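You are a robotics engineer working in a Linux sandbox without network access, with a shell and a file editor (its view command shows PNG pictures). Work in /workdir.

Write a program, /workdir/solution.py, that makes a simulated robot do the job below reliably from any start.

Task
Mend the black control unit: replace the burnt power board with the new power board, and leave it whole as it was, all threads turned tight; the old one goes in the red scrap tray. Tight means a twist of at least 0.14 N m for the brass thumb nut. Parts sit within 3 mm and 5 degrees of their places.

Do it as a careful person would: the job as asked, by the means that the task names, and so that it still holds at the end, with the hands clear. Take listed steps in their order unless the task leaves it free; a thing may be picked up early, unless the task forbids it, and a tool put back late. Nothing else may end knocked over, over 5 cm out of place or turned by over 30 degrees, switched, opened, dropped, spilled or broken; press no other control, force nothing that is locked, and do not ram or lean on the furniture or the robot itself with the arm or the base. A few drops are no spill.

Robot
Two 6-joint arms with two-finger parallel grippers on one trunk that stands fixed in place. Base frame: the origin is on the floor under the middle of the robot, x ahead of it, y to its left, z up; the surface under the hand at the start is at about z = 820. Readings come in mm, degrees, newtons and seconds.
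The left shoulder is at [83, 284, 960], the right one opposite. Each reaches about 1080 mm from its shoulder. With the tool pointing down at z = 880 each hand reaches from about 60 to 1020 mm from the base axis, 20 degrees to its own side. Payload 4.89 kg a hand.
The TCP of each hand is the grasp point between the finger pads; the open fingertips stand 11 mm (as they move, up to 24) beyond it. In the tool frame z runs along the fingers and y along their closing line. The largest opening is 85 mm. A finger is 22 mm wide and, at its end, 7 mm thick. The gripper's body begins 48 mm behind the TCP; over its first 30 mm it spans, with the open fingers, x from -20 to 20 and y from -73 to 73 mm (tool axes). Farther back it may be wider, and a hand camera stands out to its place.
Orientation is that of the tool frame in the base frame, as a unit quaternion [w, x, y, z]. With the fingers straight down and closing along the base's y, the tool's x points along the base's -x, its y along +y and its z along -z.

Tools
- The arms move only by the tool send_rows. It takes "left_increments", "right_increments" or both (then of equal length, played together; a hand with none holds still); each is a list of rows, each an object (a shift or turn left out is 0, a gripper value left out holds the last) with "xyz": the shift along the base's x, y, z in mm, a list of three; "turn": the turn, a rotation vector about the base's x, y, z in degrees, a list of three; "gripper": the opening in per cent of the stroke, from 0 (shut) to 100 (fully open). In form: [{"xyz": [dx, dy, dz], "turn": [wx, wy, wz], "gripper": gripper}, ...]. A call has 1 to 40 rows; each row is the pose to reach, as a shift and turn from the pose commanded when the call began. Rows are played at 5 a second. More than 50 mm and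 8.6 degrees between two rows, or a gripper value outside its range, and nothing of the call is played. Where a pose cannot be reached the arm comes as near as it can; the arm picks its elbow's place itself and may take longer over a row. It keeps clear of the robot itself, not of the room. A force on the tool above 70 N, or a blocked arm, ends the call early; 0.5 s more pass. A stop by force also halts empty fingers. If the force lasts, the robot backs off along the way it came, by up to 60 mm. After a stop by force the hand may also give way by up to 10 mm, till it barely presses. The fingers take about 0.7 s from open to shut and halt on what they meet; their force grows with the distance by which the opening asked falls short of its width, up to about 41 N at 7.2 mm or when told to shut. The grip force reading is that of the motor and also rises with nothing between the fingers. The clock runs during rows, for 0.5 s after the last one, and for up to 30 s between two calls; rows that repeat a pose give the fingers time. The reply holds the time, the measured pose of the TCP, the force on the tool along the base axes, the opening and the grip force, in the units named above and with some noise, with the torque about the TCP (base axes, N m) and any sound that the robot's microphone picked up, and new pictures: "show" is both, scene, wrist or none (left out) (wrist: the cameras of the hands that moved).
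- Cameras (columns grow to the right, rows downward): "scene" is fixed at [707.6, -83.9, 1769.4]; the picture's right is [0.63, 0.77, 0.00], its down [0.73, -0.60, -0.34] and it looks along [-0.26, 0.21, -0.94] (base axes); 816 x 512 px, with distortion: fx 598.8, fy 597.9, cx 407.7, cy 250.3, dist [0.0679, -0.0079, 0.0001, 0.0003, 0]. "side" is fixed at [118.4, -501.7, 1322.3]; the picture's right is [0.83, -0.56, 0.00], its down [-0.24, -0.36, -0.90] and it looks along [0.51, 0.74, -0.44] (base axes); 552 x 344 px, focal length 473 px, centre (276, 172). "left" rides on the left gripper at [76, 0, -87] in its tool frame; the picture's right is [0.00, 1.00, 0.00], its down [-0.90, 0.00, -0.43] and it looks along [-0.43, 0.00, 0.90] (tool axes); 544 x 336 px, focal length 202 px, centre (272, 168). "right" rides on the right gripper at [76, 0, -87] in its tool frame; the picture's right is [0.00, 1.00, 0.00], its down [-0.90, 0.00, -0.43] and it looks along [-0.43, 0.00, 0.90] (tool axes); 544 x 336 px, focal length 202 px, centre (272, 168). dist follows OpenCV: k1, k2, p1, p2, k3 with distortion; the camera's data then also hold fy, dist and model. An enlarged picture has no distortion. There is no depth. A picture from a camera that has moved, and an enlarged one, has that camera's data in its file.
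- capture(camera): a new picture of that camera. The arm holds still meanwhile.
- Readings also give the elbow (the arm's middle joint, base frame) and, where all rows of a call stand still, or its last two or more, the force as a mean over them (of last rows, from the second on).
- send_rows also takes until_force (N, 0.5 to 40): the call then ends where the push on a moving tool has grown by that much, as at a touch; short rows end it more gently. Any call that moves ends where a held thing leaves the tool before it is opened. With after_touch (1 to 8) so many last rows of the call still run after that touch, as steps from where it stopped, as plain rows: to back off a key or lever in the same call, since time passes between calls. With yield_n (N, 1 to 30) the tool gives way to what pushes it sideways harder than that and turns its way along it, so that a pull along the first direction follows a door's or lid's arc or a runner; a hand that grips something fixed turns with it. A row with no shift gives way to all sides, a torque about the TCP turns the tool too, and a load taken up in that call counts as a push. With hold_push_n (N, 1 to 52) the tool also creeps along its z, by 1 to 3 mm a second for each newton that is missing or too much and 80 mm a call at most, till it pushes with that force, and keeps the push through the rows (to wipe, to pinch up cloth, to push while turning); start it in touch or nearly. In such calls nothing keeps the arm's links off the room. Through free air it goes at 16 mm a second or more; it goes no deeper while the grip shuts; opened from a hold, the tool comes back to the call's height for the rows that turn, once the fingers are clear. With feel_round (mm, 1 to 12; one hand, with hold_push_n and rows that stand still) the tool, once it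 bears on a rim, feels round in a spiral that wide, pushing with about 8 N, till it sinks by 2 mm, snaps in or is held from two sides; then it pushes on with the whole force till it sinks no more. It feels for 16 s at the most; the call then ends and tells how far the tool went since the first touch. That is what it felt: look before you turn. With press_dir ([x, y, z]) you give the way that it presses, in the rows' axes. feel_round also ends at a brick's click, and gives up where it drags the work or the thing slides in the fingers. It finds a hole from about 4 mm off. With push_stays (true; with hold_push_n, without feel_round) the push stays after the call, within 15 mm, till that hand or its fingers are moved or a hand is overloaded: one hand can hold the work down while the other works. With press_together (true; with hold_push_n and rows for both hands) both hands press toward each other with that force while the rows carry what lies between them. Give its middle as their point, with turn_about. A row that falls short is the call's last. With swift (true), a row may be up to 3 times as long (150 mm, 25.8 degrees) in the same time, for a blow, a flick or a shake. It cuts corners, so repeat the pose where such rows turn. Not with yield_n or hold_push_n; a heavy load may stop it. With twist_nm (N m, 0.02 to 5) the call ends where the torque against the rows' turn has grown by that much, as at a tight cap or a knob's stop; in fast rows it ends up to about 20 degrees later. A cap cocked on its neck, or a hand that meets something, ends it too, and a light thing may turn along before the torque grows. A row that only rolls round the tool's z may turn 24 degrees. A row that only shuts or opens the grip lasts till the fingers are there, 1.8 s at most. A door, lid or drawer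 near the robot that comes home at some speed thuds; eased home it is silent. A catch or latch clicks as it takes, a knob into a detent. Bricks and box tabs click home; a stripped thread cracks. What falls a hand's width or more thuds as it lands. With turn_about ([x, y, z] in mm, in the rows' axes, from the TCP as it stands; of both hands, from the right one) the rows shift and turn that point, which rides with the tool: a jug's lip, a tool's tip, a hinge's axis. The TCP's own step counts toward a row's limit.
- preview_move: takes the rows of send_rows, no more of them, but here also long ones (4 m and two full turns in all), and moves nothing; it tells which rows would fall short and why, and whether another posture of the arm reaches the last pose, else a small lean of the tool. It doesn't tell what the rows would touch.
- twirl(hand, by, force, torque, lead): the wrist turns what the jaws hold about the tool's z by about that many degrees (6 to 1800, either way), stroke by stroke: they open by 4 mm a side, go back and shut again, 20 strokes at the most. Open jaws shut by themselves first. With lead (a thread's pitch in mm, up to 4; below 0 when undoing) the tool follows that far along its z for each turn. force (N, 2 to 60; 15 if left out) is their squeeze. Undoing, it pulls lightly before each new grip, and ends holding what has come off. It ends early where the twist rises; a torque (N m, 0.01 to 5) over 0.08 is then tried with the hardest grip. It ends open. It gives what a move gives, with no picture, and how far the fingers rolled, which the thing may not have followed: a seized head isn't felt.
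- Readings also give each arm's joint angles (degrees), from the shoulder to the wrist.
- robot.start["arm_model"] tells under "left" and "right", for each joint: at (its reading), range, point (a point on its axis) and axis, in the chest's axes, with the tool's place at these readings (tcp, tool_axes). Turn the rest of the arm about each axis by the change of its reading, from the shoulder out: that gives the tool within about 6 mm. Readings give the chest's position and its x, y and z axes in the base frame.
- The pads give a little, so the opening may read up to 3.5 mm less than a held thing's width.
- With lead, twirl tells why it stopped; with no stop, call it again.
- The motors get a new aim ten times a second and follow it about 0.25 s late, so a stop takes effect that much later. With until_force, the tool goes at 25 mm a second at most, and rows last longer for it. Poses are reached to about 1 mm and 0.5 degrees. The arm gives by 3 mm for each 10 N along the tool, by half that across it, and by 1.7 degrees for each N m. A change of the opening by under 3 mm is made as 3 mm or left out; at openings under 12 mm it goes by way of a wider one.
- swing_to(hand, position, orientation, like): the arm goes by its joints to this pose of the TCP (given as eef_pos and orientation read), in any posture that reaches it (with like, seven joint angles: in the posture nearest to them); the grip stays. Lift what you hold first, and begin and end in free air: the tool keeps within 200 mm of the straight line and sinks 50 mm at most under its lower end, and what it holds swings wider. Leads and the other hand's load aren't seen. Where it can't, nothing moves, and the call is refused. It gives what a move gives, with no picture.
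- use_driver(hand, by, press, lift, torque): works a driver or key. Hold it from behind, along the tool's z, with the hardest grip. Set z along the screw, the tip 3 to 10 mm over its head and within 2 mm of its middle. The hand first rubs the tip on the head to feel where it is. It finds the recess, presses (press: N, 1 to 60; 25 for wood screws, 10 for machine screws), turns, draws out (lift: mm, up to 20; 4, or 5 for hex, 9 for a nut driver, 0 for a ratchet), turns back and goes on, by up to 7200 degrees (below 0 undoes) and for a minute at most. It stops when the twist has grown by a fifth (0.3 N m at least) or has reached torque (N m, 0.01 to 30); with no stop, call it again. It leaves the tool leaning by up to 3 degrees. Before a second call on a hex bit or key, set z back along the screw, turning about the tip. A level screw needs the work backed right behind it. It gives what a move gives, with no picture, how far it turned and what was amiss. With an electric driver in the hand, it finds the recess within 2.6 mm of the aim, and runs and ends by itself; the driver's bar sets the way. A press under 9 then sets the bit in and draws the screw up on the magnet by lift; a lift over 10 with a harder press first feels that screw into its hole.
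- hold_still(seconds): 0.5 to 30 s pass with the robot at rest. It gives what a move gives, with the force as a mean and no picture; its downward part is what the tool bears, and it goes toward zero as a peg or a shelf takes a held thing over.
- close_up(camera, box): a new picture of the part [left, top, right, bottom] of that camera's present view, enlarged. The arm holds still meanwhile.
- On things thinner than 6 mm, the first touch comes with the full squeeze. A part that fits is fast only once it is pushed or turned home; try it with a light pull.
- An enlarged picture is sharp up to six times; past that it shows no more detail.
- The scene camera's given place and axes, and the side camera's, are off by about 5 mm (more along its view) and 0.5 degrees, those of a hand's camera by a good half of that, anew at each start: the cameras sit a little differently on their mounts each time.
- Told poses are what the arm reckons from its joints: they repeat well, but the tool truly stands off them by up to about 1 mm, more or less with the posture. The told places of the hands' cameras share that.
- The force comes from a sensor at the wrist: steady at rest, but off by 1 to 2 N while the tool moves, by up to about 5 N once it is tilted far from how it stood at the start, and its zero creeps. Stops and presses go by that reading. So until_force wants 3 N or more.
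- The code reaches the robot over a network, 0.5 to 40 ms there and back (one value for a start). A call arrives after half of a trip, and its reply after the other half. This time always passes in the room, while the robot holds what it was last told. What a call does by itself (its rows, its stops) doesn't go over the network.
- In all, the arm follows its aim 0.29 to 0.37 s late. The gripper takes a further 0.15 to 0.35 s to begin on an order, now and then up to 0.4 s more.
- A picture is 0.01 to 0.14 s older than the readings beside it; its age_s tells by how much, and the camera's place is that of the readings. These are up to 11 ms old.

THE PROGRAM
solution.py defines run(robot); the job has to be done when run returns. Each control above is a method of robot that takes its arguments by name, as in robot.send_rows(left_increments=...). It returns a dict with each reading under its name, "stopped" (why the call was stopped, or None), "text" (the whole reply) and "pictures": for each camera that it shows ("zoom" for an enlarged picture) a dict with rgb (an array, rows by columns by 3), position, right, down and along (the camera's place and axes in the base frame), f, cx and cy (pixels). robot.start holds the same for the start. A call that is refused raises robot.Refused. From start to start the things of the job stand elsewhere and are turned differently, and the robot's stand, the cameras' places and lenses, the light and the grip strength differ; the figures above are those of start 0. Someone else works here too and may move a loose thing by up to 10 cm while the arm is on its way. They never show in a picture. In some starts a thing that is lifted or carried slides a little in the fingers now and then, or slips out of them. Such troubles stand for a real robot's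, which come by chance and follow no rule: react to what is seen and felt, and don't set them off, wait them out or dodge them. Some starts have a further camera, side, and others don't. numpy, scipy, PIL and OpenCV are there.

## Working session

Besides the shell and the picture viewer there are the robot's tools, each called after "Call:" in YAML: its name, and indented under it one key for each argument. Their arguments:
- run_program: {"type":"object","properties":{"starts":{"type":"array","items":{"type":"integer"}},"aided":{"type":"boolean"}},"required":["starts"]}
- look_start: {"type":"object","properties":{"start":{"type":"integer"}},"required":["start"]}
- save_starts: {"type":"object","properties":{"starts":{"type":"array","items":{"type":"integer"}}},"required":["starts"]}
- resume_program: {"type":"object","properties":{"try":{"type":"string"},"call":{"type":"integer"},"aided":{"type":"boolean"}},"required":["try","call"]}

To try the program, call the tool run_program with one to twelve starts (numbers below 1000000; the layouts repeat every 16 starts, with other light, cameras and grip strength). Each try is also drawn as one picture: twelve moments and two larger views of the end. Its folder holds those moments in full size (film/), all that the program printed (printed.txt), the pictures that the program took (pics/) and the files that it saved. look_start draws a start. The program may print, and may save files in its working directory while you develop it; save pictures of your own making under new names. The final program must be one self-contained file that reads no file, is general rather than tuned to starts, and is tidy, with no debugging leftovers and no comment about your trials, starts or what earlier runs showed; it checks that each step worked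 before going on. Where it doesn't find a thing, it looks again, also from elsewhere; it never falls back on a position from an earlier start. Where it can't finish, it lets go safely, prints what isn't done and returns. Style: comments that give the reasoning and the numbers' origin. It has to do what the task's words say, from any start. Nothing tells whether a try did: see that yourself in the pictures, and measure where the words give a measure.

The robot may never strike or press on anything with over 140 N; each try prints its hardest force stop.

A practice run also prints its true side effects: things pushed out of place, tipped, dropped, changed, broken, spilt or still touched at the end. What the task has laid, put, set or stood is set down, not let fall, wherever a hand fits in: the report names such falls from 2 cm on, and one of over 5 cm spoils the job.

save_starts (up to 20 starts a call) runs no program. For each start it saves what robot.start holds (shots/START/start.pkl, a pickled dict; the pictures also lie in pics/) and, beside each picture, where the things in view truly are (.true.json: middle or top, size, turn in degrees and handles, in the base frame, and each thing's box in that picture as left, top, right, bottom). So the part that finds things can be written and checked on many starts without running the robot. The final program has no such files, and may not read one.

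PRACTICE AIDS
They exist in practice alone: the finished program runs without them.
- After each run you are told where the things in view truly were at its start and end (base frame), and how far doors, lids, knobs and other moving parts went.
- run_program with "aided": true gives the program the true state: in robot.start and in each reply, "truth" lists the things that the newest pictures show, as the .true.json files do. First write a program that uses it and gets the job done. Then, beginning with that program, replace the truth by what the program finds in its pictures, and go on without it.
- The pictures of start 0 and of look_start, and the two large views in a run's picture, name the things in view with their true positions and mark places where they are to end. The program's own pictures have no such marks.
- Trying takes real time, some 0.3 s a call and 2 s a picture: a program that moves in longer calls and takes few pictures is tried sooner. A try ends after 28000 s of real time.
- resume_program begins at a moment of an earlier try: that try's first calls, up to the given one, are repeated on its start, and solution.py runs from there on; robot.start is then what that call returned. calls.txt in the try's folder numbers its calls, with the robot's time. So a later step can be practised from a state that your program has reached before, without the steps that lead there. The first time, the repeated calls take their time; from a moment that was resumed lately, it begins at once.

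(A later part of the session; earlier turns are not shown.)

```bash
cd /workdir; cat dev/src/50_eyes.py dev/src/35_lying.py
```

```text
# ----------------------------------------------------------------------------
# Keeping track of the things on the bench.
# ----------------------------------------------------------------------------

CELL = 3.0              # of the chart of bare table
LEVEL_SLACK = (5, 5, 0.2, 0.05, 0.05, 5)    # a part that lies flat on a known support
ROUGH_SLACK = (5, 5, 4, 0.5, 0.5, 5)        # the same, with the stated errors of a camera's pose
FREE_SLACK = (5, 5, 6, 5, 5, 5)             # one that may lie on anything
HELD_SLACK = (2, 1.5, 4, 1, 3, 1)           # the pads let a part slide and tip only in their plane


@dataclass(eq=False)
class Thing:
    name: str
    shape: Shape
    seat: np.ndarray = None     # its place in the case
    mounted: bool = False       # whether it sits there
    at: np.ndarray = None       # its pose where it last rested
    berth: np.ndarray = None    # a place on the table that is kept free for it


class Bench:
    """The robot, the things of the job and the ways to find them."""

    def __init__(self, robot):
        self.robot = robot
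        readings = dict(robot.start)
        self.arms = {name: Arm(robot, name, readings) for name in ('right', 'left')}
        self.hand, self.helper = self.arms.values()     # the one that works, the one that holds
        self.fixed_cameras = [name for name in ('scene', 'side') if name in robot.start['pictures']]
        self.case = Thing('control unit', UNIT)
        self.tray = Thing('scrap tray', TRAY)
        self.new = Thing('new power board', POWER, POWER_SEAT)
        self.burnt = Thing('burnt power board', BURNT, POWER_SEAT, True)
        self.logic = Thing('logic board', LOGIC, LOGIC_SEAT, True)
        self.lid = Thing('lid', LID, LID_SEAT, True)
        self.nuts = [Thing(f'{which} thumb nut', NUT, seat, True)
                     for which, seat in zip(('first', 'second'), NUT_SEATS)]
        self.things = [self.case, self.tray, self.new, self.burnt, self.logic, self.lid, *self.nuts]
        self.grid = level_grid((700, -120), 630, TABLE, CELL)
        self.bare = np.zeros(self.grid.shape[:2], bool)     # table with at most those things on it
        self.specks = np.zeros_like(self.bare)              # where small things of other jobs may lie

    def note(self, thing, T):
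        """Record a thing's pose; the parts in the case go with it."""
        thing.at = T
        for part in self.things:
            if thing is self.case and part.mounted:
                part.at = T @ part.seat

    def surroundings(self, thing):
        """The blocks of all the job's other things."""
        return [block for other in self.things if other is not thing and other.at is not None
                for block in placed(other.shape.body, other.at)]

    def idle(self, arm):
        """The other arm."""
        return self.helper if arm is self.hand else self.hand

    def rise(self, arm):
        if is_low(arm):
            arm.move(hover(arm.aim), step=25)

    def rest(self, arm):
        if apart(arm.aim, arm.home)[0] > 10:
            self.rise(arm)
            arm.move(arm.home)

    def travel(self, arm, T, opening=None, step=45.0):
        """Bring a hand over T, above all things, with the other arm out of the way."""
        self.rest(self.idle(arm))
        self.rise(arm)
        arm.move(hover(T), opening, step)

    def view(self, camera, shape=None, T=None, box=None):
        """A new picture of all that a camera sees, of a box of it, or of a part at T if that is in view."""
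        frame = View(self.robot.start['pictures'][camera])
        if camera in self.arms:
            arm = self.arms[camera]
            frame.told, frame.mount = arm.tool @ arm.lens, arm.mount
        size = np.array(frame.rgb.shape[1::-1])
        box = box or (0, 0, *size)
        if shape:
            x, y = np.add(shape.half, 12)
            corners = list(itertools.product((-x, x), (-y, y), (shape.face, shape.height)))
            uv = frame.project(apply(T, corners))[0]
            middle = (uv.min(axis=0) + uv.max(axis=0)) / 2
            if not frame.holds(middle):
                return None
            half = np.maximum(uv.max(axis=0) - middle, size / 12)    # sharp up to six times
            box = (*np.maximum(middle - half, 0), *np.minimum(middle + half, size))
        reply = self.robot.close_up(camera=camera, box=[int(edge) for edge in box])
        return View(reply['pictures']['zoom'], frame.mount)

    def is_twin(self, view, thing, T):
        """Whether what a picture shows at T is the other nut, or the other power board."""
        for pair in (self.nuts, (self.new, self.burnt)):
            poses = [T] + [other.at for other in pair if other is not thing and other.at is not None]
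            if thing in pair and len(poses) > 1:
                uv, pixel = view.project([apply(P, UP * thing.shape.face) for P in poses])
                return norm(uv[1] - uv[0]) * pixel[0] < 1.5 * thing.shape.half[1]
        return False

    def confirm(self, camera, thing, guess=None, sure=0.5):
        """Look closely for a thing at a guess, or where it was; if it is there, note its pose.

        Fingers and tall parts may hide up to half of its edges. The case and the tray stand flat;
        a part that does not fit well as it was guessed may lie aslant, and a nut any way up.
        """
        guess = thing.at if guess is None else guess
        view = self.view(camera, thing.shape, guess)
        if view is None:
            return False
        level = LEVEL_SLACK if camera in self.arms and self.arms[camera].calibrated else ROUGH_SLACK
        tries = [(level, sure)] if thing.shape.tall else [(level, sure + 0.1), (FREE_SLACK, sure)]
        if thing.shape is NUT:
            tries = tries[:1] if tilt_of(guess) < TUMBLED else []
        for slack, least in tries:
            T, score = fit([view], thing.shape, guess, slack, 6)
            if slack is FREE_SLACK and score < 0.7 and tilt_of(inv(guess) @ T) > 4:     # it may slant yet more
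                T, score = max((T, score), fit([view], thing.shape, T, slack, 6), key=lambda found: found[1])
            if thing.shape in (POWER, BURNT):
                other, other_score = fit([view], thing.shape, T @ HALF_TURN, slack, 3)
                if other_score > score + 0.05:
                    T, score = other, other_score
            if score > least:
                self.note(thing, slid(guess, T) if slack is level else T)
                return True
        T = fit_outline([view], guess) if thing.shape is NUT else None
        if T is None or self.is_twin(view, thing, T):
            return False
        self.note(thing, T)
        return True

    def sight(self, camera, thing, radius):
        """Seek a thing in a camera's whole view, within radius of where it was."""
        view = self.view(camera)
        middle, heights = (700, 0), [TABLE]
        if thing.at is not None:
            middle = thing.at[:2, 3]
            if not thing.shape.tall:    # a fallen part may lie on another, in the case or on top of it
                heights += [TABLE + 25, TABLE + 50]
        guesses = sum((seek(view, thing.shape, middle, radius, z) for z in heights), [])
        guesses.sort(key=lambda guess: -guess[0])
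        for guess in [T for _, T in guesses if not self.is_twin(view, thing, T)][:4]:
            # Only the lid's label tells from afar which way round a thing lies;
            # the others are taken to have turned by less than a quarter.
            if thing.at is not None and thing.shape not in (LID, UNIT, NUT) and apart(guess, thing.at)[1] > 90:
                guess = guess @ HALF_TURN
            if self.confirm(camera, thing, guess):
                return True
        return False

    def lookout(self, place, turn, height=210, arms=None):
        """An arm and its pose high over a place, or as near to that as one reaches."""
        point = np.r_[place[:2], TABLE + height]
        for back, arm in itertools.product(range(0, 900, 10), arms or self.arms.values()):
            way = (arm.base + (400, 0, 0) - point) * (1, 1, 0)
            T = arm.upright(point + back * way / norm(way), turn)
            if arm.reaches(T):
                return arm, T
        raise Setback('no camera gets over the place')

    def overlook(self, thing):
        """A lookout on a thing; where the hand stops short, its camera is turned to the far side."""
        arm, T = self.lookout(thing.at[:, 3], 0, 160)
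        if norm((T - thing.at)[:2, 3]) > 25:
            return self.lookout(thing.at[:, 3], 160)
        return arm, T

    def circle(self, place, turns, height):
        """Bring a hand's camera to one side of a place after another; yields the camera."""
        for turn in turns:
            arm, T = self.lookout(place, turn, height)
            self.travel(arm, T, OPEN)
            yield arm.name

    def search(self, thing):
        """Seek a thing with every camera and from several places."""
        places = [(550, -200), (800, -150), (750, 100), (450, 50)]
        if thing.at is not None:
            places.insert(0, thing.at[:2, 3])
        for place in places:
            if any(self.sight(camera, thing, 500) for camera in self.fixed_cameras):
                return
            if any(self.sight(camera, thing, 400) for camera in self.circle(place, (0, 110, -110), 210)):
                return
            for arm in self.arms.values():
                self.rest(arm)
        raise Setback(f'the {thing.name} is nowhere to be seen')

    def find(self, thing, vantage=None):
        """Make sure of a thing's pose from close by; vantage gives the arm and its pose for that.

        Things may have been moved or have fallen, so this ends only when the thing is seen
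        where the hand was sent for it, if need be from another side than the hidden one.
        """
        for _ in range(5):
            arm, T = vantage() if vantage else self.overlook(thing)
            self.travel(arm, T, OPEN)
            expected = thing.at
            seen = self.confirm(arm.name, thing) or self.sight(arm.name, thing, 130)
            if not seen and not any(self.confirm(camera, thing)
                                    for camera in self.circle(expected[:, 3], (-120, 0, 120), 150)):
                self.search(thing)
                continue
            distance, angle = apart(expected, thing.at)
            if thing.shape is NUT:      # its turn about its axis does not show, and its lean only roughly
                angle = tilt_of(inv(expected) @ thing.at) / 2
            if distance < 12 and angle < 12:
                if not seen:
                    self.travel(arm, T, OPEN)
                return
        raise Setback(f'the {thing.name} cannot be seen clearly')

    def survey(self):
        """Find the things of the job and chart the bare table round the unit."""
        self.rest(self.helper)
        for thing in (self.case, self.new, self.tray):
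            self.search(thing)
            self.bare |= self.footprint(thing, 10)
        self.find(self.case)
        self.chart()

    def chart(self):
        """Table is bare where any view shows it so, for the others may be hidden there.

        But the cameras' errors shift a thing such as a fuse by its own width from view
        to view, so whatever is smaller than 40 mm square counts wherever it was seen.
        """
        views = []
        # The second place is on the working hand's side, where it reaches most of the table.
        for aside, turn in ((0, -120), (0, 0), (0, 120), (-200, 120), (-200, 0), (-200, -120)):
            self.travel(*self.lookout(self.case.at[:2, 3] + (0, aside), turn, arms=[self.hand]), OPEN)
            views.append(self.view(self.hand.name))
        for view in (*views, self.view('scene')):
            bare = bare_table(view, self.grid)
            self.bare |= bare
            self.specks |= islands(bare, (40 / CELL) ** 2)
        self.bare = self.bare & ~self.specks | self.footprint(self.case, 10)    # 10 mm take in its shadow

    def calibrate(self):
        """Find how the working hand's camera really sits.

        Only its true mount makes the unit stand at one place from all sides and heights.
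        """
        hand, case = self.hand, self.case
        self.find(case, lambda: self.lookout(case.at[:, 3], -120, arms=[hand]))
        views = []
        for height, turn in ((210, -120), (210, 0), (210, 120), (TRANSIT, 120), (TRANSIT, 0), (TRANSIT, -120)):
            self.travel(*self.lookout(case.at[:, 3], turn, height, [hand]))
            views.append(self.view(hand.name, UNIT, case.at))
        views = [view for view in views if view]
        T, score = fit(views, UNIT, case.at, LEVEL_SLACK, 8, calibrate=True)
        if score < 0.6:
            raise Setback('the hand camera could not be calibrated')
        hand.mount, hand.calibrated = views[0].mount, True
        self.note(case, slid(case.at, T))

    def footprint(self, thing, margin=0, T=None):
        """The points of the chart that a thing covers."""
        local = apply(inv(levelled(thing.at if T is None else T)), self.grid)[..., :2]
        return np.all(abs(local) < np.add(thing.shape.half, thing.shape.margin) + margin, axis=-1)

    def at_points(self, chart, points):
        cells = np.rint((points[..., 1::-1] - self.grid[0, 0, 1::-1]) / CELL).astype(int)
        return chart[tuple(np.moveaxis(np.clip(cells, 0, len(chart) - 1), -1, 0))]

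    def dips(self, balls, case):
        """How far each ball dips into the 100 mm that unknown things may stand up beside the case."""
        beside = norm(balls[..., :2] - case[:2, 3], axis=-1) > 110
        unknown = self.at_points(distance_transform_edt(self.bare, CELL), balls) < balls[..., 3]
        return np.maximum(TABLE + 100 + balls[..., 3] - balls[..., 2], 0) * (beside & unknown)

    def spots(self, thing, arms, reach=REACH, cost=0.0):
        """Poses on bare table for a thing that the arms reach, place by place from the unit outward."""
        free = self.bare.copy()
        for other in self.things:
            T = other.berth if other.mounted else other.at
            if other is not thing and T is not None:
                free &= ~self.footprint(other, T=T)
        x, y = np.add(thing.shape.half, thing.shape.margin)
        room = distance_transform_edt(free, CELL)
        if thing.shape is NUT:      # off its own end of the unit, so that its way does not cross the lid
            cost = cost + norm(self.grid - apply(self.case.at, 2 * thing.seat[:3, 3]), axis=-1)
        else:                       # a place well away from edges and clutter is worth a longer way
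            cost = cost + norm(self.grid - self.case.at[:3, 3], axis=-1) - 1.5 * np.minimum(room, 90)
        for arm in arms:
            cost[norm(self.grid[..., :2] - arm.base[:2], axis=-1) > reach] = np.inf
        probes = [(*xy, 0) for xy in itertools.product(np.linspace(-x, x, 13), np.linspace(-y, y, 8))]
        # The wider margin keeps a neighbour's edge from being taken for the thing's own.
        for margin in (20, 10, 5):
            left = np.where(room > y + margin, cost, np.inf)
            while np.isfinite(left.min()):
                point = self.grid[np.unravel_index(left.argmin(), left.shape)]
                left[norm(self.grid - point, axis=-1) < 14] = np.inf
                poses = [flat(*point, yaw) for yaw in range(0, 360, 15)]
                clear = self.at_points(room, np.array([apply(T, probes) for T in poses])).min(axis=1) > margin
                if clear.any():
                    yield list(itertools.compress(poses, clear))


# ----------------------------------------------------------------------------
# Seeing how a fallen board lies: it may lean on something, stand on an edge or be
# upside down. Its pose is the one at which its faces cover most of their own colours.
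# ----------------------------------------------------------------------------

# What a square millimetre of each colour counts for: most for the small marks, and less
# for metal, which mirrors and so looks dark, white or merely smooth.
WORTH = {'green': 1, 'blue': 1, 'brass': 3, 'white': 3, 'dark': 0.7, 'metal': 0.7, 'mixed': 0}


def skin(body, step):
    """Points about a step apart on a body's outside: places, weighted normals and colours' numbers.

    A thin face counts as 5 mm wide, for a board on its edge may show nothing else.
    """
    rows = []
    for block, axis, side in itertools.product(body, range(3), (-1, 1)):
        counts = np.ceil(2 * block.half / step)
        ticks = [[side] if i == axis else (2 * np.arange(n) + 1) / n - 1 for i, n in enumerate(counts)]
        places = apply(block.at, list(itertools.product(*ticks)) * block.half)
        normal = side * np.eye(3)[axis]
        weight = WORTH[block.colour] * np.prod(np.delete(np.maximum(2 * block.half / counts, 5), axis))
        rows += [(place, weight * normal, list(WORTH).index(block.colour))
                 for place in places[clearance(places + 0.1 * normal, body) > 0]]
    return [np.array(column) for column in zip(*rows)]


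def smooth(view):
    """Where a picture has under half the table's grain, out to the edges that the filters blur."""
    grey = np.log(view.rgb.mean(axis=-1) + 8)
    grain = gaussian_filter(abs(gaussian_filter(grey, 1) - gaussian_filter(grey, 2.5)), 2.5)
    return binary_dilation(binary_erosion(grain < np.percentile(grain, 40) / 2, iterations=3), iterations=10)


class Evidence:
    """What one picture says for (1) or against (-1) each colour of a sought part.

    Colours that the known blocks account for say nothing, and neither do the plain
    ones where the table is not bare; is_bare tells that of points on it.
    """

    def __init__(self, view, blocks, is_bare):
        self.view, self.camera = view, view.told @ view.mount
        eye = self.camera[:3, 3]
        v, u = np.indices(view.rgb.shape[:2])
        rays = np.dstack([(np.dstack([u, v]) - view.centre) / view.f, np.ones_like(u)]) @ self.camera[:3, :3].T
        self.depth = (TABLE - eye[2]) / np.minimum(rays[..., 2], -0.01)
        self.pixel = np.median(self.depth) / view.f
        ground = eye + rays * self.depth[..., None]
        plain = ('dark', 'white', 'smooth')
        maps, known = view.colours(ground), dict.fromkeys(plain, ~is_bare(ground))
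        maps['smooth'] = smooth(view) * (1 - np.max([maps[hue] for hue in ('red', 'green', 'blue')], axis=0))
        for block in blocks:
            sides = np.array([-block.half, block.half]) - apply(inv(block.at), eye)
            depths = sides[:, None, None] / (rays @ block.at[:3, :3])
            entry = depths.min(axis=0).max(axis=-1)
            hit = entry < depths.max(axis=0).min(axis=-1)
            self.depth[hit] = np.minimum(self.depth, entry)[hit]
            for colour in (block.colour, 'smooth') if block.colour in maps else plain:
                known[colour] = known.get(colour, False) | hit
        for colour, where in known.items():     # the fall may have pushed a thing by a few mm
            maps[colour] = np.minimum(maps[colour], 1 - 0.5 * self.spread(np.float32(where), 4))
        maps.update(metal=np.max([maps[colour] for colour in plain], axis=0), mixed=0 * maps['dark'])
        self.sharp = self.maps = np.array([2 * maps[colour] - 1 for colour in WORTH])

    def spread(self, image, by):
        return cv2.dilate(image, np.ones((2 * round(by / self.pixel) + 1,) * 2))

    def soften(self, blur):
        """Let a pose that is off by about so many mm still find its colours."""
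        sigma = max(blur / self.pixel / 1.5, 0.5)
        self.maps = np.array([cv2.GaussianBlur(self.spread(image, blur / 2), (0, 0), sigma)
                              for image in self.sharp])
        self.maps[:, [0, -1]] = self.maps[:, :, [0, -1]] = 0    # nothing is known beyond the picture

    def says(self, poses, places, colours):
        """What it says of each place of a part at each of the poses."""
        local = np.float32(inv(self.camera) @ poses)[:, :3] @ np.float32(np.c_[places, np.ones(len(places))].T)
        u, v = (np.clip(local[:, i] / local[:, 2] * self.view.f + self.view.centre[i] + 0.5,
                        0, self.depth.shape[1 - i] - 1).astype(int) for i in (0, 1))
        return self.maps[colours, v, u] * (local[:, 2] < self.depth[v, u] + 4)

    def score(self, poses, places, normals, colours):
        """The area, as seen from 230 mm, that speaks for each pose, less that against it."""
        eye = (inv(poses) @ self.camera[:, 3])[:, :3]
        facing = np.maximum(eye @ normals.T - np.sum(places * normals, axis=1), 0)
        return np.sum(self.says(poses, places, colours) * facing, axis=1) * 230 ** 2 / norm(eye, axis=1) ** 3


def stack(turns, pivots, targets):
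    """Poses that turn by the rotations and bring each pivot to its target."""
    poses = np.tile(np.eye(4), (len(turns), 1, 1))
    poses[:, :3, :3], poses[:, :3, 3] = turns.as_matrix(), targets - turns.apply(pivots)
    return poses


def fit_body(evidence, body, place, blocks):
    """The pose of a body within 170 mm of a place, among known blocks, and its score.

    Random poses that put a colour where most views show it are bred, ever fewer and finer.
    """
    random = np.random.default_rng()
    corners = outline(body)

    def score(poses):
        # It rests on something, and is inside nothing.
        points = corners @ poses[:, :3, :3].transpose(0, 2, 1) + poses[:, None, :3, 3]
        room = np.minimum(clearance(points, blocks), points[..., 2] - TABLE).min(axis=1)
        return (np.mean([one.score(poses, places, normals, colours) for one in evidence], axis=0)
                - 25 * np.maximum(abs(room) - 1 - blur / 2, 0))

    space = np.r_[place[:2], TABLE] + random.uniform((-170, -170, 0), (170, 170, 75), (400000, 3))
    places, _, colours = skin(body, 14)
    for one in evidence:
        one.soften(3)
    poses = []
    for colour in set(colours):
        votes = sum(one.says(np.eye(4)[None], space, colour)[0] > 0.2 for one in evidence) ** 6 + 1e-9
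        pivots = random.choice(places[colours == colour], 12000)
        targets = random.choice(space, len(pivots), p=votes / votes.sum())
        poses.extend(stack(Rotation.random(len(pivots), random), pivots, targets))
    poses = np.array(poses)
    for step, blur, parents, children, rounds in ((14, 5, 300, 10, 6), (10, 3, 60, 20, 8),
                                                  (7, 1.5, 12, 40, 10), (4, 0.6, 3, 60, 12)):
        places, normals, colours = skin(body, step)
        for one in evidence:
            one.soften(blur)
        scores = np.concatenate([score(some) for some in np.array_split(poses, len(poses) // 3000 + 1)])
        poses = poses[np.argsort(-scores)[:parents]]
        for _ in range(rounds):
            sizes = blur * 2 ** random.uniform(-1.5, 1.5, (parents * children, 1))
            sizes[::children] = 0       # the parent stays in the race
            turns, shifts = random.normal(0, [[[1.5]], [[0.6]]], (2, len(sizes), 3)) * sizes
            pivots = random.choice(corners, len(sizes))
            poses = np.repeat(poses, children, axis=0) @ stack(Rotation.from_rotvec(turns, degrees=True),
                                                               pivots, pivots + shifts)
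            scores = score(poses).reshape(parents, children)
            poses = poses.reshape(parents, children, 4, 4)[range(parents), scores.argmax(axis=1)]
    return poses[scores.max(axis=1).argmax()], scores.max()
```

```bash
cd /workdir; cat dev/src/60_handling.py dev/src/65_holding.py
```

```text
# ----------------------------------------------------------------------------
# Picking up, carrying and putting down.
# ----------------------------------------------------------------------------

ATTEMPTS = 8            # at any one step
PLAY = 11.5             # by how much the open fingers stand wider than a part
SAG = 8.0               # how far a part can slide down in the fingers and still be held


def grip_pose(shape, turn=0.0, lean=0.0):
    """The tool's pose in the frame of a part that it holds.

    It leans about the fingers' closing line, through the middle of their last 22 mm, and
    rises by what their corners then dip; a positive lean brings the camera up.
    """
    height = shape.grip_z - 13 + 5 * abs(np.sin(np.radians(lean)))
    return flat(0, 0, height, turn) @ pose(turn=(0, lean, 0)) @ pose((0, 0, 13)) @ DOWN


def play_for(thing):
    """Beside a nut on its stud, the lid's fins leave the fingers less play."""
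    return 7.0 if thing.shape is NUT and thing.mounted else PLAY


@dataclass
class Plan:
    arm: Arm
    grip: np.ndarray
    goal: np.ndarray


@dataclass
class Load:
    """A thing in the fingers."""
    arm: Arm
    thing: Thing
    grip: np.ndarray            # the tool's pose in its frame
    width: float                # between the pads
    seeming: np.ndarray = None  # the grip as the hand's camera showed it


class Handling(Bench):

    def __init__(self, robot):
        super().__init__(robot)
        self.load = None
        self.stray = None       # a part that got away and has yet to be seen to
        self.missed = []        # poses at which a grip or a hold did not come about

    def nut_room(self, nut, poses):
        """How well the fingers at each of the poses get round a nut, up to 6 for the best.

        Where the table is not known to be bare, there may be something that is not of the job.
        """
        depth = distance_transform_edt(self.bare, CELL) - distance_transform_edt(~self.bare, CELL)
        others, merits = self.surroundings(nut), []
        for T in poses:
            room = clearance(apply(T, pads(NUT.grip_width + play_for(nut))), others).min()
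            charted = self.at_points(depth, apply(T, [(0, -20, FINGERTIP), (0, 20, FINGERTIP)])).min()
            misses = sum(apart(T, P)[0] < 12 and abs(T[:3, 1] @ P[:3, 1]) > 0.9 for P in self.missed)
            merits.append(np.clip(room, 0, 4) + np.clip(charted / 4, -2, 2) - 5 * misses)
        return np.array(merits)

    def grips(self, thing, start, lean):
        """The ways to take a thing that lies at start."""
        if thing.shape is not NUT:
            return [grip_pose(thing.shape, turn, lean) for turn in (0, 180)]
        # A nut that has fallen may stand right beside something; the pads still cover it 6 mm off centre.
        turns, asides = np.mgrid[0:360:15, -6:7:6].reshape(2, -1)
        level, faults = start, abs(asides) / 6
        if tilt_of(start) > TUMBLED:    # it is taken lower, and best along or across its axis
            level, faults = lifted(support(start)[0], -4), faults + abs(np.sin(np.radians(2 * turns)))
        poses = [level @ grip_pose(NUT, turn, lean) @ pose((aside, 0, 0)) for turn, aside in zip(turns, asides)]
        merits = self.nut_room(thing, poses) - faults
        return [inv(start) @ T for T in itertools.compress(poses, merits > merits.max() - 0.5)]

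    def route(self, arm, start, grips, goals):
        """Of the grips and goals that an arm reaches, the pair with the least rolling, or None."""
        options = []
        now = arm.split(arm.aim)[5]
        for grip, goal in itertools.product(grips, goals):
            first, last = arm.split(start @ grip)[5], arm.split(goal @ grip)[5]
            cost = abs(first - now) + abs(last - first) + 10 * max(0, abs(last) - 150, abs(first) - 150)
            options.append((cost, Plan(arm, grip, goal)))
        for _, plan in sorted(options, key=lambda option: option[0])[:30]:
            if arm.reaches(plan.goal @ plan.grip, hover(plan.goal @ plan.grip)):
                return plan
        return None

    def plan(self, thing, start, goals, exact=False):
        """How to bring a thing from start to one of the goals, or None.

        Exact work is done upright by the calibrated hand. Otherwise a far place is reached
        by the other arm or by leaning: up to 25 degrees with the camera low, beyond which
        it would no longer clear the unit, and up to 30 between the studs.
        """
        leans = [0] if exact else [0, 12, -12, 20, -20, 25, -25, 30]
        if not exact and (thing is self.case or norm((start - self.case.at)[:2, 3]) > 60):
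            leans.append(40)
        for lean, arm in itertools.product(leans, [self.hand] if exact else self.arms.values()):
            grips = [grip for grip in self.grips(thing, start, lean)
                     if arm.reaches(start @ grip, hover(start @ grip))]
            plan = self.route(arm, start, grips, goals)
            if plan:
                return plan
        return None

    def seats(self, thing):
        """The poses in which a part may sit in the case."""
        turns = range(0, 360, 15) if thing.shape is NUT else [0]
        return [self.case.at @ thing.seat @ flat(0, 0, 0, turn) for turn in turns]

    def parking(self, thing, then=None, exact=True):
        """A plan that takes a thing to bare table, from where it can go on: to then, or to its seat."""
        load = self.load
        if then is None and thing.shape not in (NUT, UNIT):
            then = self.seats(thing)
        if exact:
            spots = self.spots(thing, [self.hand, load.arm] if load else [self.hand])
        else:       # to be handed over; a lean of 25 degrees adds 100 mm of reach
            spots = self.spots(thing, self.arms.values(), REACH + 100)
        now = load.arm.aim @ inv(load.grip) if load else thing.at
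        lie = tipped(support(now)[1]) if thing.shape is NUT and tilt_of(now) > TUMBLED else np.eye(4)
        for goals in spots:
            goals = [goal @ lie for goal in goals if then is None or self.plan(thing, goal, then, exact)]
            plan = self.route(load.arm, now, [load.grip], goals) if load else self.plan(thing, now, goals)
            if plan:
                return plan
        raise Setback(f'there is no bare place within reach for the {thing.name}')

    def straddle(self, arm, thing, T):
        """Lower the open fingers round a thing that has just been found."""
        shape = thing.shape
        crosswise = abs((inv(thing.at) @ T)[1, 1]) > 0.5 or shape is NUT
        # From here the fingertips are still over the thing's top.
        above = lifted(T, 22) if tilt_of(thing.at) > TUMBLED else pose(18 * thing.at[:3, 2]) @ T
        arm.move(hover(above), (shape.grip_width if crosswise else shape.grip_length) + play_for(thing))
        arm.zero = arm.read('force')[2]
        blocked = arm.aim[2, 3] > above[2, 3] + 3 and arm.feel(above, 0)
        if not blocked and arm.feel(T, 8):
            arm.move(lifted(arm.tool, 1.5))
        # Fingers that were stopped by a board's face or a neighbour may still be deep enough.
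        if apart(arm.tool, T)[0] > shape.height + FINGERTIP - shape.grip_z - 5:
            self.missed.append(T)
            raise Setback(f'something was in the way of the fingers at the {thing.name}')

    def grasp(self, arm, thing, grip):
        """Take hold of a thing that has just been found."""
        self.straddle(arm, thing, thing.at @ grip)
        load = self.clasp(arm, thing, thing.at)
        if load.seeming is not None and self.slide(load.grip, load.seeming) > 4.5:
            load.grip = load.seeming    # it did not lie as it seemed to

    def clasp(self, arm, thing, T):
        """Shut the fingers on a thing at T, which they centre, and note how it looks in them."""
        arm.set_fingers(0)
        arm.emptied = None
        grip = inv(T) @ arm.tool
        grip = grip @ pose((0, apply(inv(grip), UP * thing.shape.height / 2)[1], 0))
        self.load = Load(arm, thing, grip, thing.shape.grip_width)
        self.check_hold()
        self.load.seeming = self.seeming_grip(self.load.grip)
        return self.load

    def check_hold(self):
        """Taken another way round, a part is 4 mm narrower or 8 wider; the reading may be 3.5 mm less."""
        arm, thing, grip = self.load.arm, self.load.thing, self.load.grip
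        if not -8 < arm.read('gripper_width') - self.load.width < 11:
            self.load, self.stray = None, thing
            T = (arm.tool if arm.emptied is None else arm.emptied) @ inv(grip)
            if norm((T - thing.at)[:2, 3]) > 15:
                self.note(thing, flat(*T[:2, 3], TABLE, yaw_of(T)))
            raise Setback(f'the {thing.name} is not in the fingers')

    def draw(self, height=6.0):
        """Raise the held part a little; tells if it has come free, and else lowers it again.

        Even at full stretch, the arm pulls with over 1 N for each mm that it is held back.
        A board that lies aslant is tipped up to 6 degrees further, which frees it if it is wedged.
        """
        arm, thing, start = self.load.arm, self.load.thing, self.load.arm.aim
        middle, slant = thing.at[:3, 3], np.cross(UP, thing.at[:3, 2])
        slant *= 6 / max(norm(slant), 0.2) * (thing.shape is not NUT and tilt_of(thing.at) < 60)
        shares = [*np.arange(1.5, height, 1.5) / height, 1, 1, 1]
        reply = arm.play([(pose(middle + UP * height * s, slant * s) @ pose(-middle) @ start, None)
                          for s in shares], until_force=25)
        if 'force' in (reply['stopped'] or '') or arm.zero - arm.read('force')[2] > thing.shape.pull:
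            arm.move(start)
            return False
        thing.mounted = False
        self.check_hold()
        return True

    def lift(self):
        """Take the held part straight up, slowly while studs or pins still guide it."""
        arm, thing = self.load.arm, self.load.thing
        if not self.draw():
            thing.mounted = self.sits(thing, 6)     # then its thread or plug holds it
            self.load, self.stray = None, None if thing.mounted else thing
            raise Setback(f'the {thing.name} does not come free')
        arm.move(lifted(arm.aim, np.clip(TABLE + TRANSIT - arm.aim[2, 3], 0, 30)), step=6)
        self.check_hold()
        self.rise(arm)
        self.check_hold()

    def seeming_grip(self, guess):
        """The grip on the held part as the hand's camera shows it, or None."""
        arm, shape = self.load.arm, self.load.thing.shape
        view = self.view(arm.name, shape, arm.tool @ inv(guess))
        tool = view.told @ inv(arm.lens)
        # The slack is given in the tool's axes.
        slack = np.r_[abs(guess[:3, :3]) @ HELD_SLACK[:3], abs(guess[:3, :3]) @ HELD_SLACK[3:]]
        fits = []
        for reach in (4, 10):
            fits.append(fit([view], shape, tool @ inv(guess), slack, reach))
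            if fits[-1][1] > 0.55:
                break
        T, score = max(fits, key=lambda found: found[1])
        # The fingers hide up to a third of a part; against the black case, only the lid's label shows.
        return inv(T) @ tool if score > (0.3 if shape is LID else 0.5) else None

    def slide(self, before, now):
        """How far the held part shifts across the camera's line of sight from one grip to another."""
        top = (0, 0, self.load.thing.shape.face)
        shift = apply(inv(now), top) - apply(inv(before), top)
        sight = apply(inv(before), top) - self.load.arm.lens[:3, 3]
        return norm(np.cross(shift, sight)) / norm(sight)

    def carry(self, goal):
        """Bring the held part over goal, and follow it if it has slid in the fingers.

        This close, the camera is off by 1 to 2 mm, more than a part is known to from
        its pick. So only the change in the picture since then counts.
        """
        load = self.load
        self.travel(load.arm, goal @ load.grip, step=30)
        self.check_hold()
        before, least = (load.grip, 3.0) if load.seeming is None else (load.seeming, 1.0)
        now = self.seeming_grip(before)
        if now is not None and (self.slide(before, now) > least or apart(before, now)[1] > 5):
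            load.grip, load.seeming = now @ inv(before) @ load.grip, now

    def height_over(self, goal):
        return (self.load.arm.tool @ inv(self.load.grip) - goal)[2, 3]

    def lower(self, goal, entry, exact=False):
        """Lower the held part onto goal, slowly from entry mm over it; returns how high it stopped."""
        arm, T = self.load.arm, goal @ self.load.grip
        start = lifted(T, min(entry + 5, TABLE + TRANSIT - T[2, 3]))
        arm.move(hover(T))
        if arm.aim[2, 3] < start[2, 3] + 1 or not arm.feel(start, 0):
            if exact:
                arm.settle(start)
            arm.feel(lifted(T, -6), entry + 11)
        self.check_hold()
        return self.height_over(goal)

    def release(self, T):
        """Let go of the held part, which rests at T."""
        arm, thing = self.load.arm, self.load.thing
        arm.set_fingers(arm.read('gripper_width') + play_for(thing))
        self.load = None
        self.note(thing, T)
        self.rise(arm)

    def set_down(self, goal):
        """Set the held part down on the table or in the tray, and see where it has come to rest."""
        arm, thing = self.load.arm, self.load.thing
        self.carry(goal)
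        # A part that the camera could not follow may hang lower than is thought.
        if not -4 < self.lower(goal, 7) < SAG + 3 * (self.load.seeming is None):
            self.bare &= ~self.footprint(thing, T=goal)
            raise Setback(f'the {thing.name} did not come down on its place')
        self.release(goal)
        self.find(thing, lambda: (arm, arm.aim))

    def park(self):
        self.set_down(self.parking(self.load.thing).goal)

    def fetch(self, thing, planner):
        """Find a thing, plan its way and pick it up; returns its goal."""
        plans = []

        def vantage():
            if tilt_of(thing.at) > TUMBLED and thing is not self.stray:
                self.stray = thing
                raise Setback(f'the {thing.name} has tipped over')
            plans.append(planner())
            return plans[-1].arm, thing.at @ plans[-1].grip

        self.find(thing, vantage)
        self.grasp(plans[-1].arm, thing, plans[-1].grip)
        self.lift()
        return plans[-1].goal

    def take(self, thing, goals, exact):
        """Pick a thing up so that it can be brought to one of the goals; returns that goal.

        If no single grip serves both places, it is first set down nearer.
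        """
        for _ in range(4):
            goal = self.fetch(thing, lambda: self.plan(thing, thing.at, goals, exact)
                              or self.parking(thing, goals, exact))
            if any(goal is wanted for wanted in goals):
                return goal
            self.set_down(goal)
        raise Setback(f'the {thing.name} cannot be brought to its place')

    def sits(self, thing, within=3.0):
        """Whether a part was last seen in its seat or, a nut, on the start of its thread.

        A board or the lid may have dragged the case along, so it is mainly their height that tells.
        """
        if thing.seat is None:
            return False
        T = inv(self.case.at @ thing.seat) @ thing.at
        if thing.shape is NUT:
            return norm(T[:2, 3]) < within and T[2, 3] < NUT_REST + 4 and tilt_of(T) < TUMBLED
        return max(norm(T[:2, 3]) / 2, abs(T[2, 3]) + 1, norm(turn_of(T))) < within

    def let_go(self, *arms):
        """Raise hands off whatever they touch; only a loose part stays in the fingers."""
        if self.load and self.load.thing.mounted:
            self.load = None
        for arm in filter(is_low, arms):
            if not (self.load and self.load.arm is arm):
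                arm.set_fingers(min(arm.read('gripper_width') + 7, OPEN))
            self.rise(arm)


# ----------------------------------------------------------------------------
# Holding the case down. It weighs 5 N and slides easily: the logic board's plug
# would lift it, and a nut would spin it from about 0.1 N m on.
# ----------------------------------------------------------------------------

# Dips to be tried in turn: those that only the beaker would meet, the bowl too, and any.
CLUTTER = (range(25), range(25, 50), range(50, 100))


@dataclass
class Hold:
    arm: Arm
    at: np.ndarray
    opening: float
    balls: np.ndarray
    clutter: int        # how far the arm dips into the 100 mm that unknown things may stand up
    way: list = None    # poses that lead there from the arm's home


class Holding(Recovery):

    def holds(self, arm, poses, opening, case):
        """Those of the poses that an arm reaches while it stays above tray and parts (22 mm)."""
        poses = list(filter(arm.reaches, poses))
        balls = np.reshape([arm.balls(T, opening) for T in poses], (-1, len(arm.balls(arm.home, 0)), 4))
        return [Hold(arm, T, opening, some, int(dips.max()))
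                for T, some, dips in zip(poses, balls, self.dips(balls, case))
                if np.all(some[:, 2] - some[:, 3] > TABLE + 27)]

    def way_to(self, hold, waiting):
        """Poses that lead from an arm's home to its hold, past the other arm's balls, or None."""
        arm, T = hold.arm, hold.at
        near = lifted(T @ pose((0, 0, -70)), 25)
        behind = T[:3, 2] * (-1, -1, 0) / norm(T[:2, 2])
        aside = np.array([0, -arm.side, 0])
        # To pass under or round the other arm's wrist, the hand may have to come in from farther off.
        for shift in ([], [120 * behind], [240 * behind], [120 * aside], [240 * aside]):
            way = [pose(xyz) @ near for xyz in shift] + [near, lifted(T, 10)]
            path = [P for ends in zip([arm.home] + way, way) for P in arm.path(*ends)]
            if all(arm.reaches(P) and gap(arm.balls(P, hold.opening), waiting) > ELBOW_ROOM
                   for P in reversed(path)):
                return way
        return None

    def best_hold(self, holds, busy, waiting):
        """The first of the holds that clear the clutter and the other arm best, or None.

        That arm's balls are those that it sweeps at work, and those while it waits for the hold.
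        Holds much like one that was missed come last.
        """
        options = []
        for hold in holds:
            space, misses = gap(hold.balls, busy), sum(apart(hold.at, T)[1] < 35 for T in self.missed)
            if space > ELBOW_ROOM:
                options.append(((misses, round((hold.clutter - min(space, 25)) / 5)), hold))
        for _, hold in sorted(options, key=lambda option: option[0])[:20]:
            hold.way = self.way_to(hold, waiting)
            if hold.way:
                return hold
        return None

    def rim_hold(self, case):
        """The arm and grip that draw the logic board out, and the hold that goes with them, or None.

        The other hand comes in along the case, leaning by 50 degrees, and rests a fingertip
        on either long rim: an opening of 74 mm puts the pads' middles over them.
        """
        for clutter, (arm, other), turn, end in itertools.product(
                CLUTTER, itertools.permutations(self.arms.values()), (180, 90, 270), (0, 180)):
            grip = grip_pose(LOGIC, end + turn)
            T = case @ LOGIC_SEAT @ grip
            rest = case @ flat(0, 0, 0, end) @ pose((-48, 0, RIM + 19), (0, -50, 0)) @ DOWN
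            if arm.reaches(T, hover(T)):
                holds = self.holds(other, [rest, rest @ HALF_TURN], 74, case)
                balls = arm.balls(T, 18)
                hold = self.best_hold([hold for hold in holds if hold.clutter in clutter], balls, balls)
                if hold:
                    return arm, grip, hold
        return None

    def lid_hold(self, case, seat):
        """The range that the wrist can turn a nut through, and the hold that goes with it, or None.

        The shut fingers press on the flat of the lid between its fins and its edge, best
        far from the nut. Their lowest corner lies about 9 mm off the middle of their end.
        """
        poses = []
        toward_nut = case if seat[0, 3] > 0 else case @ HALF_TURN
        for x, lean, swing, roll in itertools.product(
                (-48, -20, 5), (40, 50), sorted(range(-150, 151, 15), key=abs), (90, -90, 0, 180)):
            end = flat(x, np.copysign(26, -swing), LID_TOP + 9 * np.sin(np.radians(lean)), swing)
            poses.append(toward_nut @ end @ pose(turn=(0, -lean, 0)) @ flat(0, 0, FINGERTIP, roll) @ DOWN)
        holds = self.holds(self.helper, poses, 0, case)
        point = apply(case @ seat, (0, 0, NUT.grip_z))
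        # Long strokes save time, but keeping out of the clutter comes first.
        for clutter, span in itertools.product(CLUTTER, (2 * WRIST_TURN, 220, 110)):
            for low in np.arange(-WRIST_TURN, WRIST_TURN - span + 1, 55):
                work = [self.hand.upright(point, turn) for turn in np.linspace(low, low + span, int(span / 15))]
                work += [hover(T) for T in work]
                if self.hand.reaches(*work):
                    busy = np.concatenate([self.hand.balls(T, 28) for T in work])
                    waiting = self.hand.balls(hover(self.hand.upright(point, low + span / 2)), 28)
                    hold = self.best_hold([hold for hold in holds if hold.clutter in clutter], busy, waiting)
                    if hold:
                        return low, low + span, hold
        return None

    @contextmanager
    def holding(self, hold):
        """Keep the case pressed down with about 15 N."""
        arm, passed = hold.arm, []
        self.missed.append(hold.at)
        try:
            for T in hold.way[:-1]:
                passed.append(T)
                arm.move(T, hold.opening)
            passed.append(hold.way[-1])
            zero = arm.read('force')[2]
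            if (arm.feel(hold.way[-1], 0, 6) or not arm.feel(lifted(hold.at, -8), 18)
                    or arm.tool[2, 3] > hold.at[2, 3] + 5):
                raise Setback('the second hand did not meet the case where it should')
            for _ in range(4):
                missing = 15 - (arm.read('force')[2] - zero)
                if missing > 2:     # the arm gives by about 0.3 mm a newton
                    arm.play([(lifted(arm.aim, -0.3 * missing * share), None) for share in (0.5, 1, 1)])
            self.missed.pop()
            yield
        finally:
            for T in reversed(passed):
                arm.move(T, step=5 if T is hold.way[-1] else 45)
            self.rest(arm)
```

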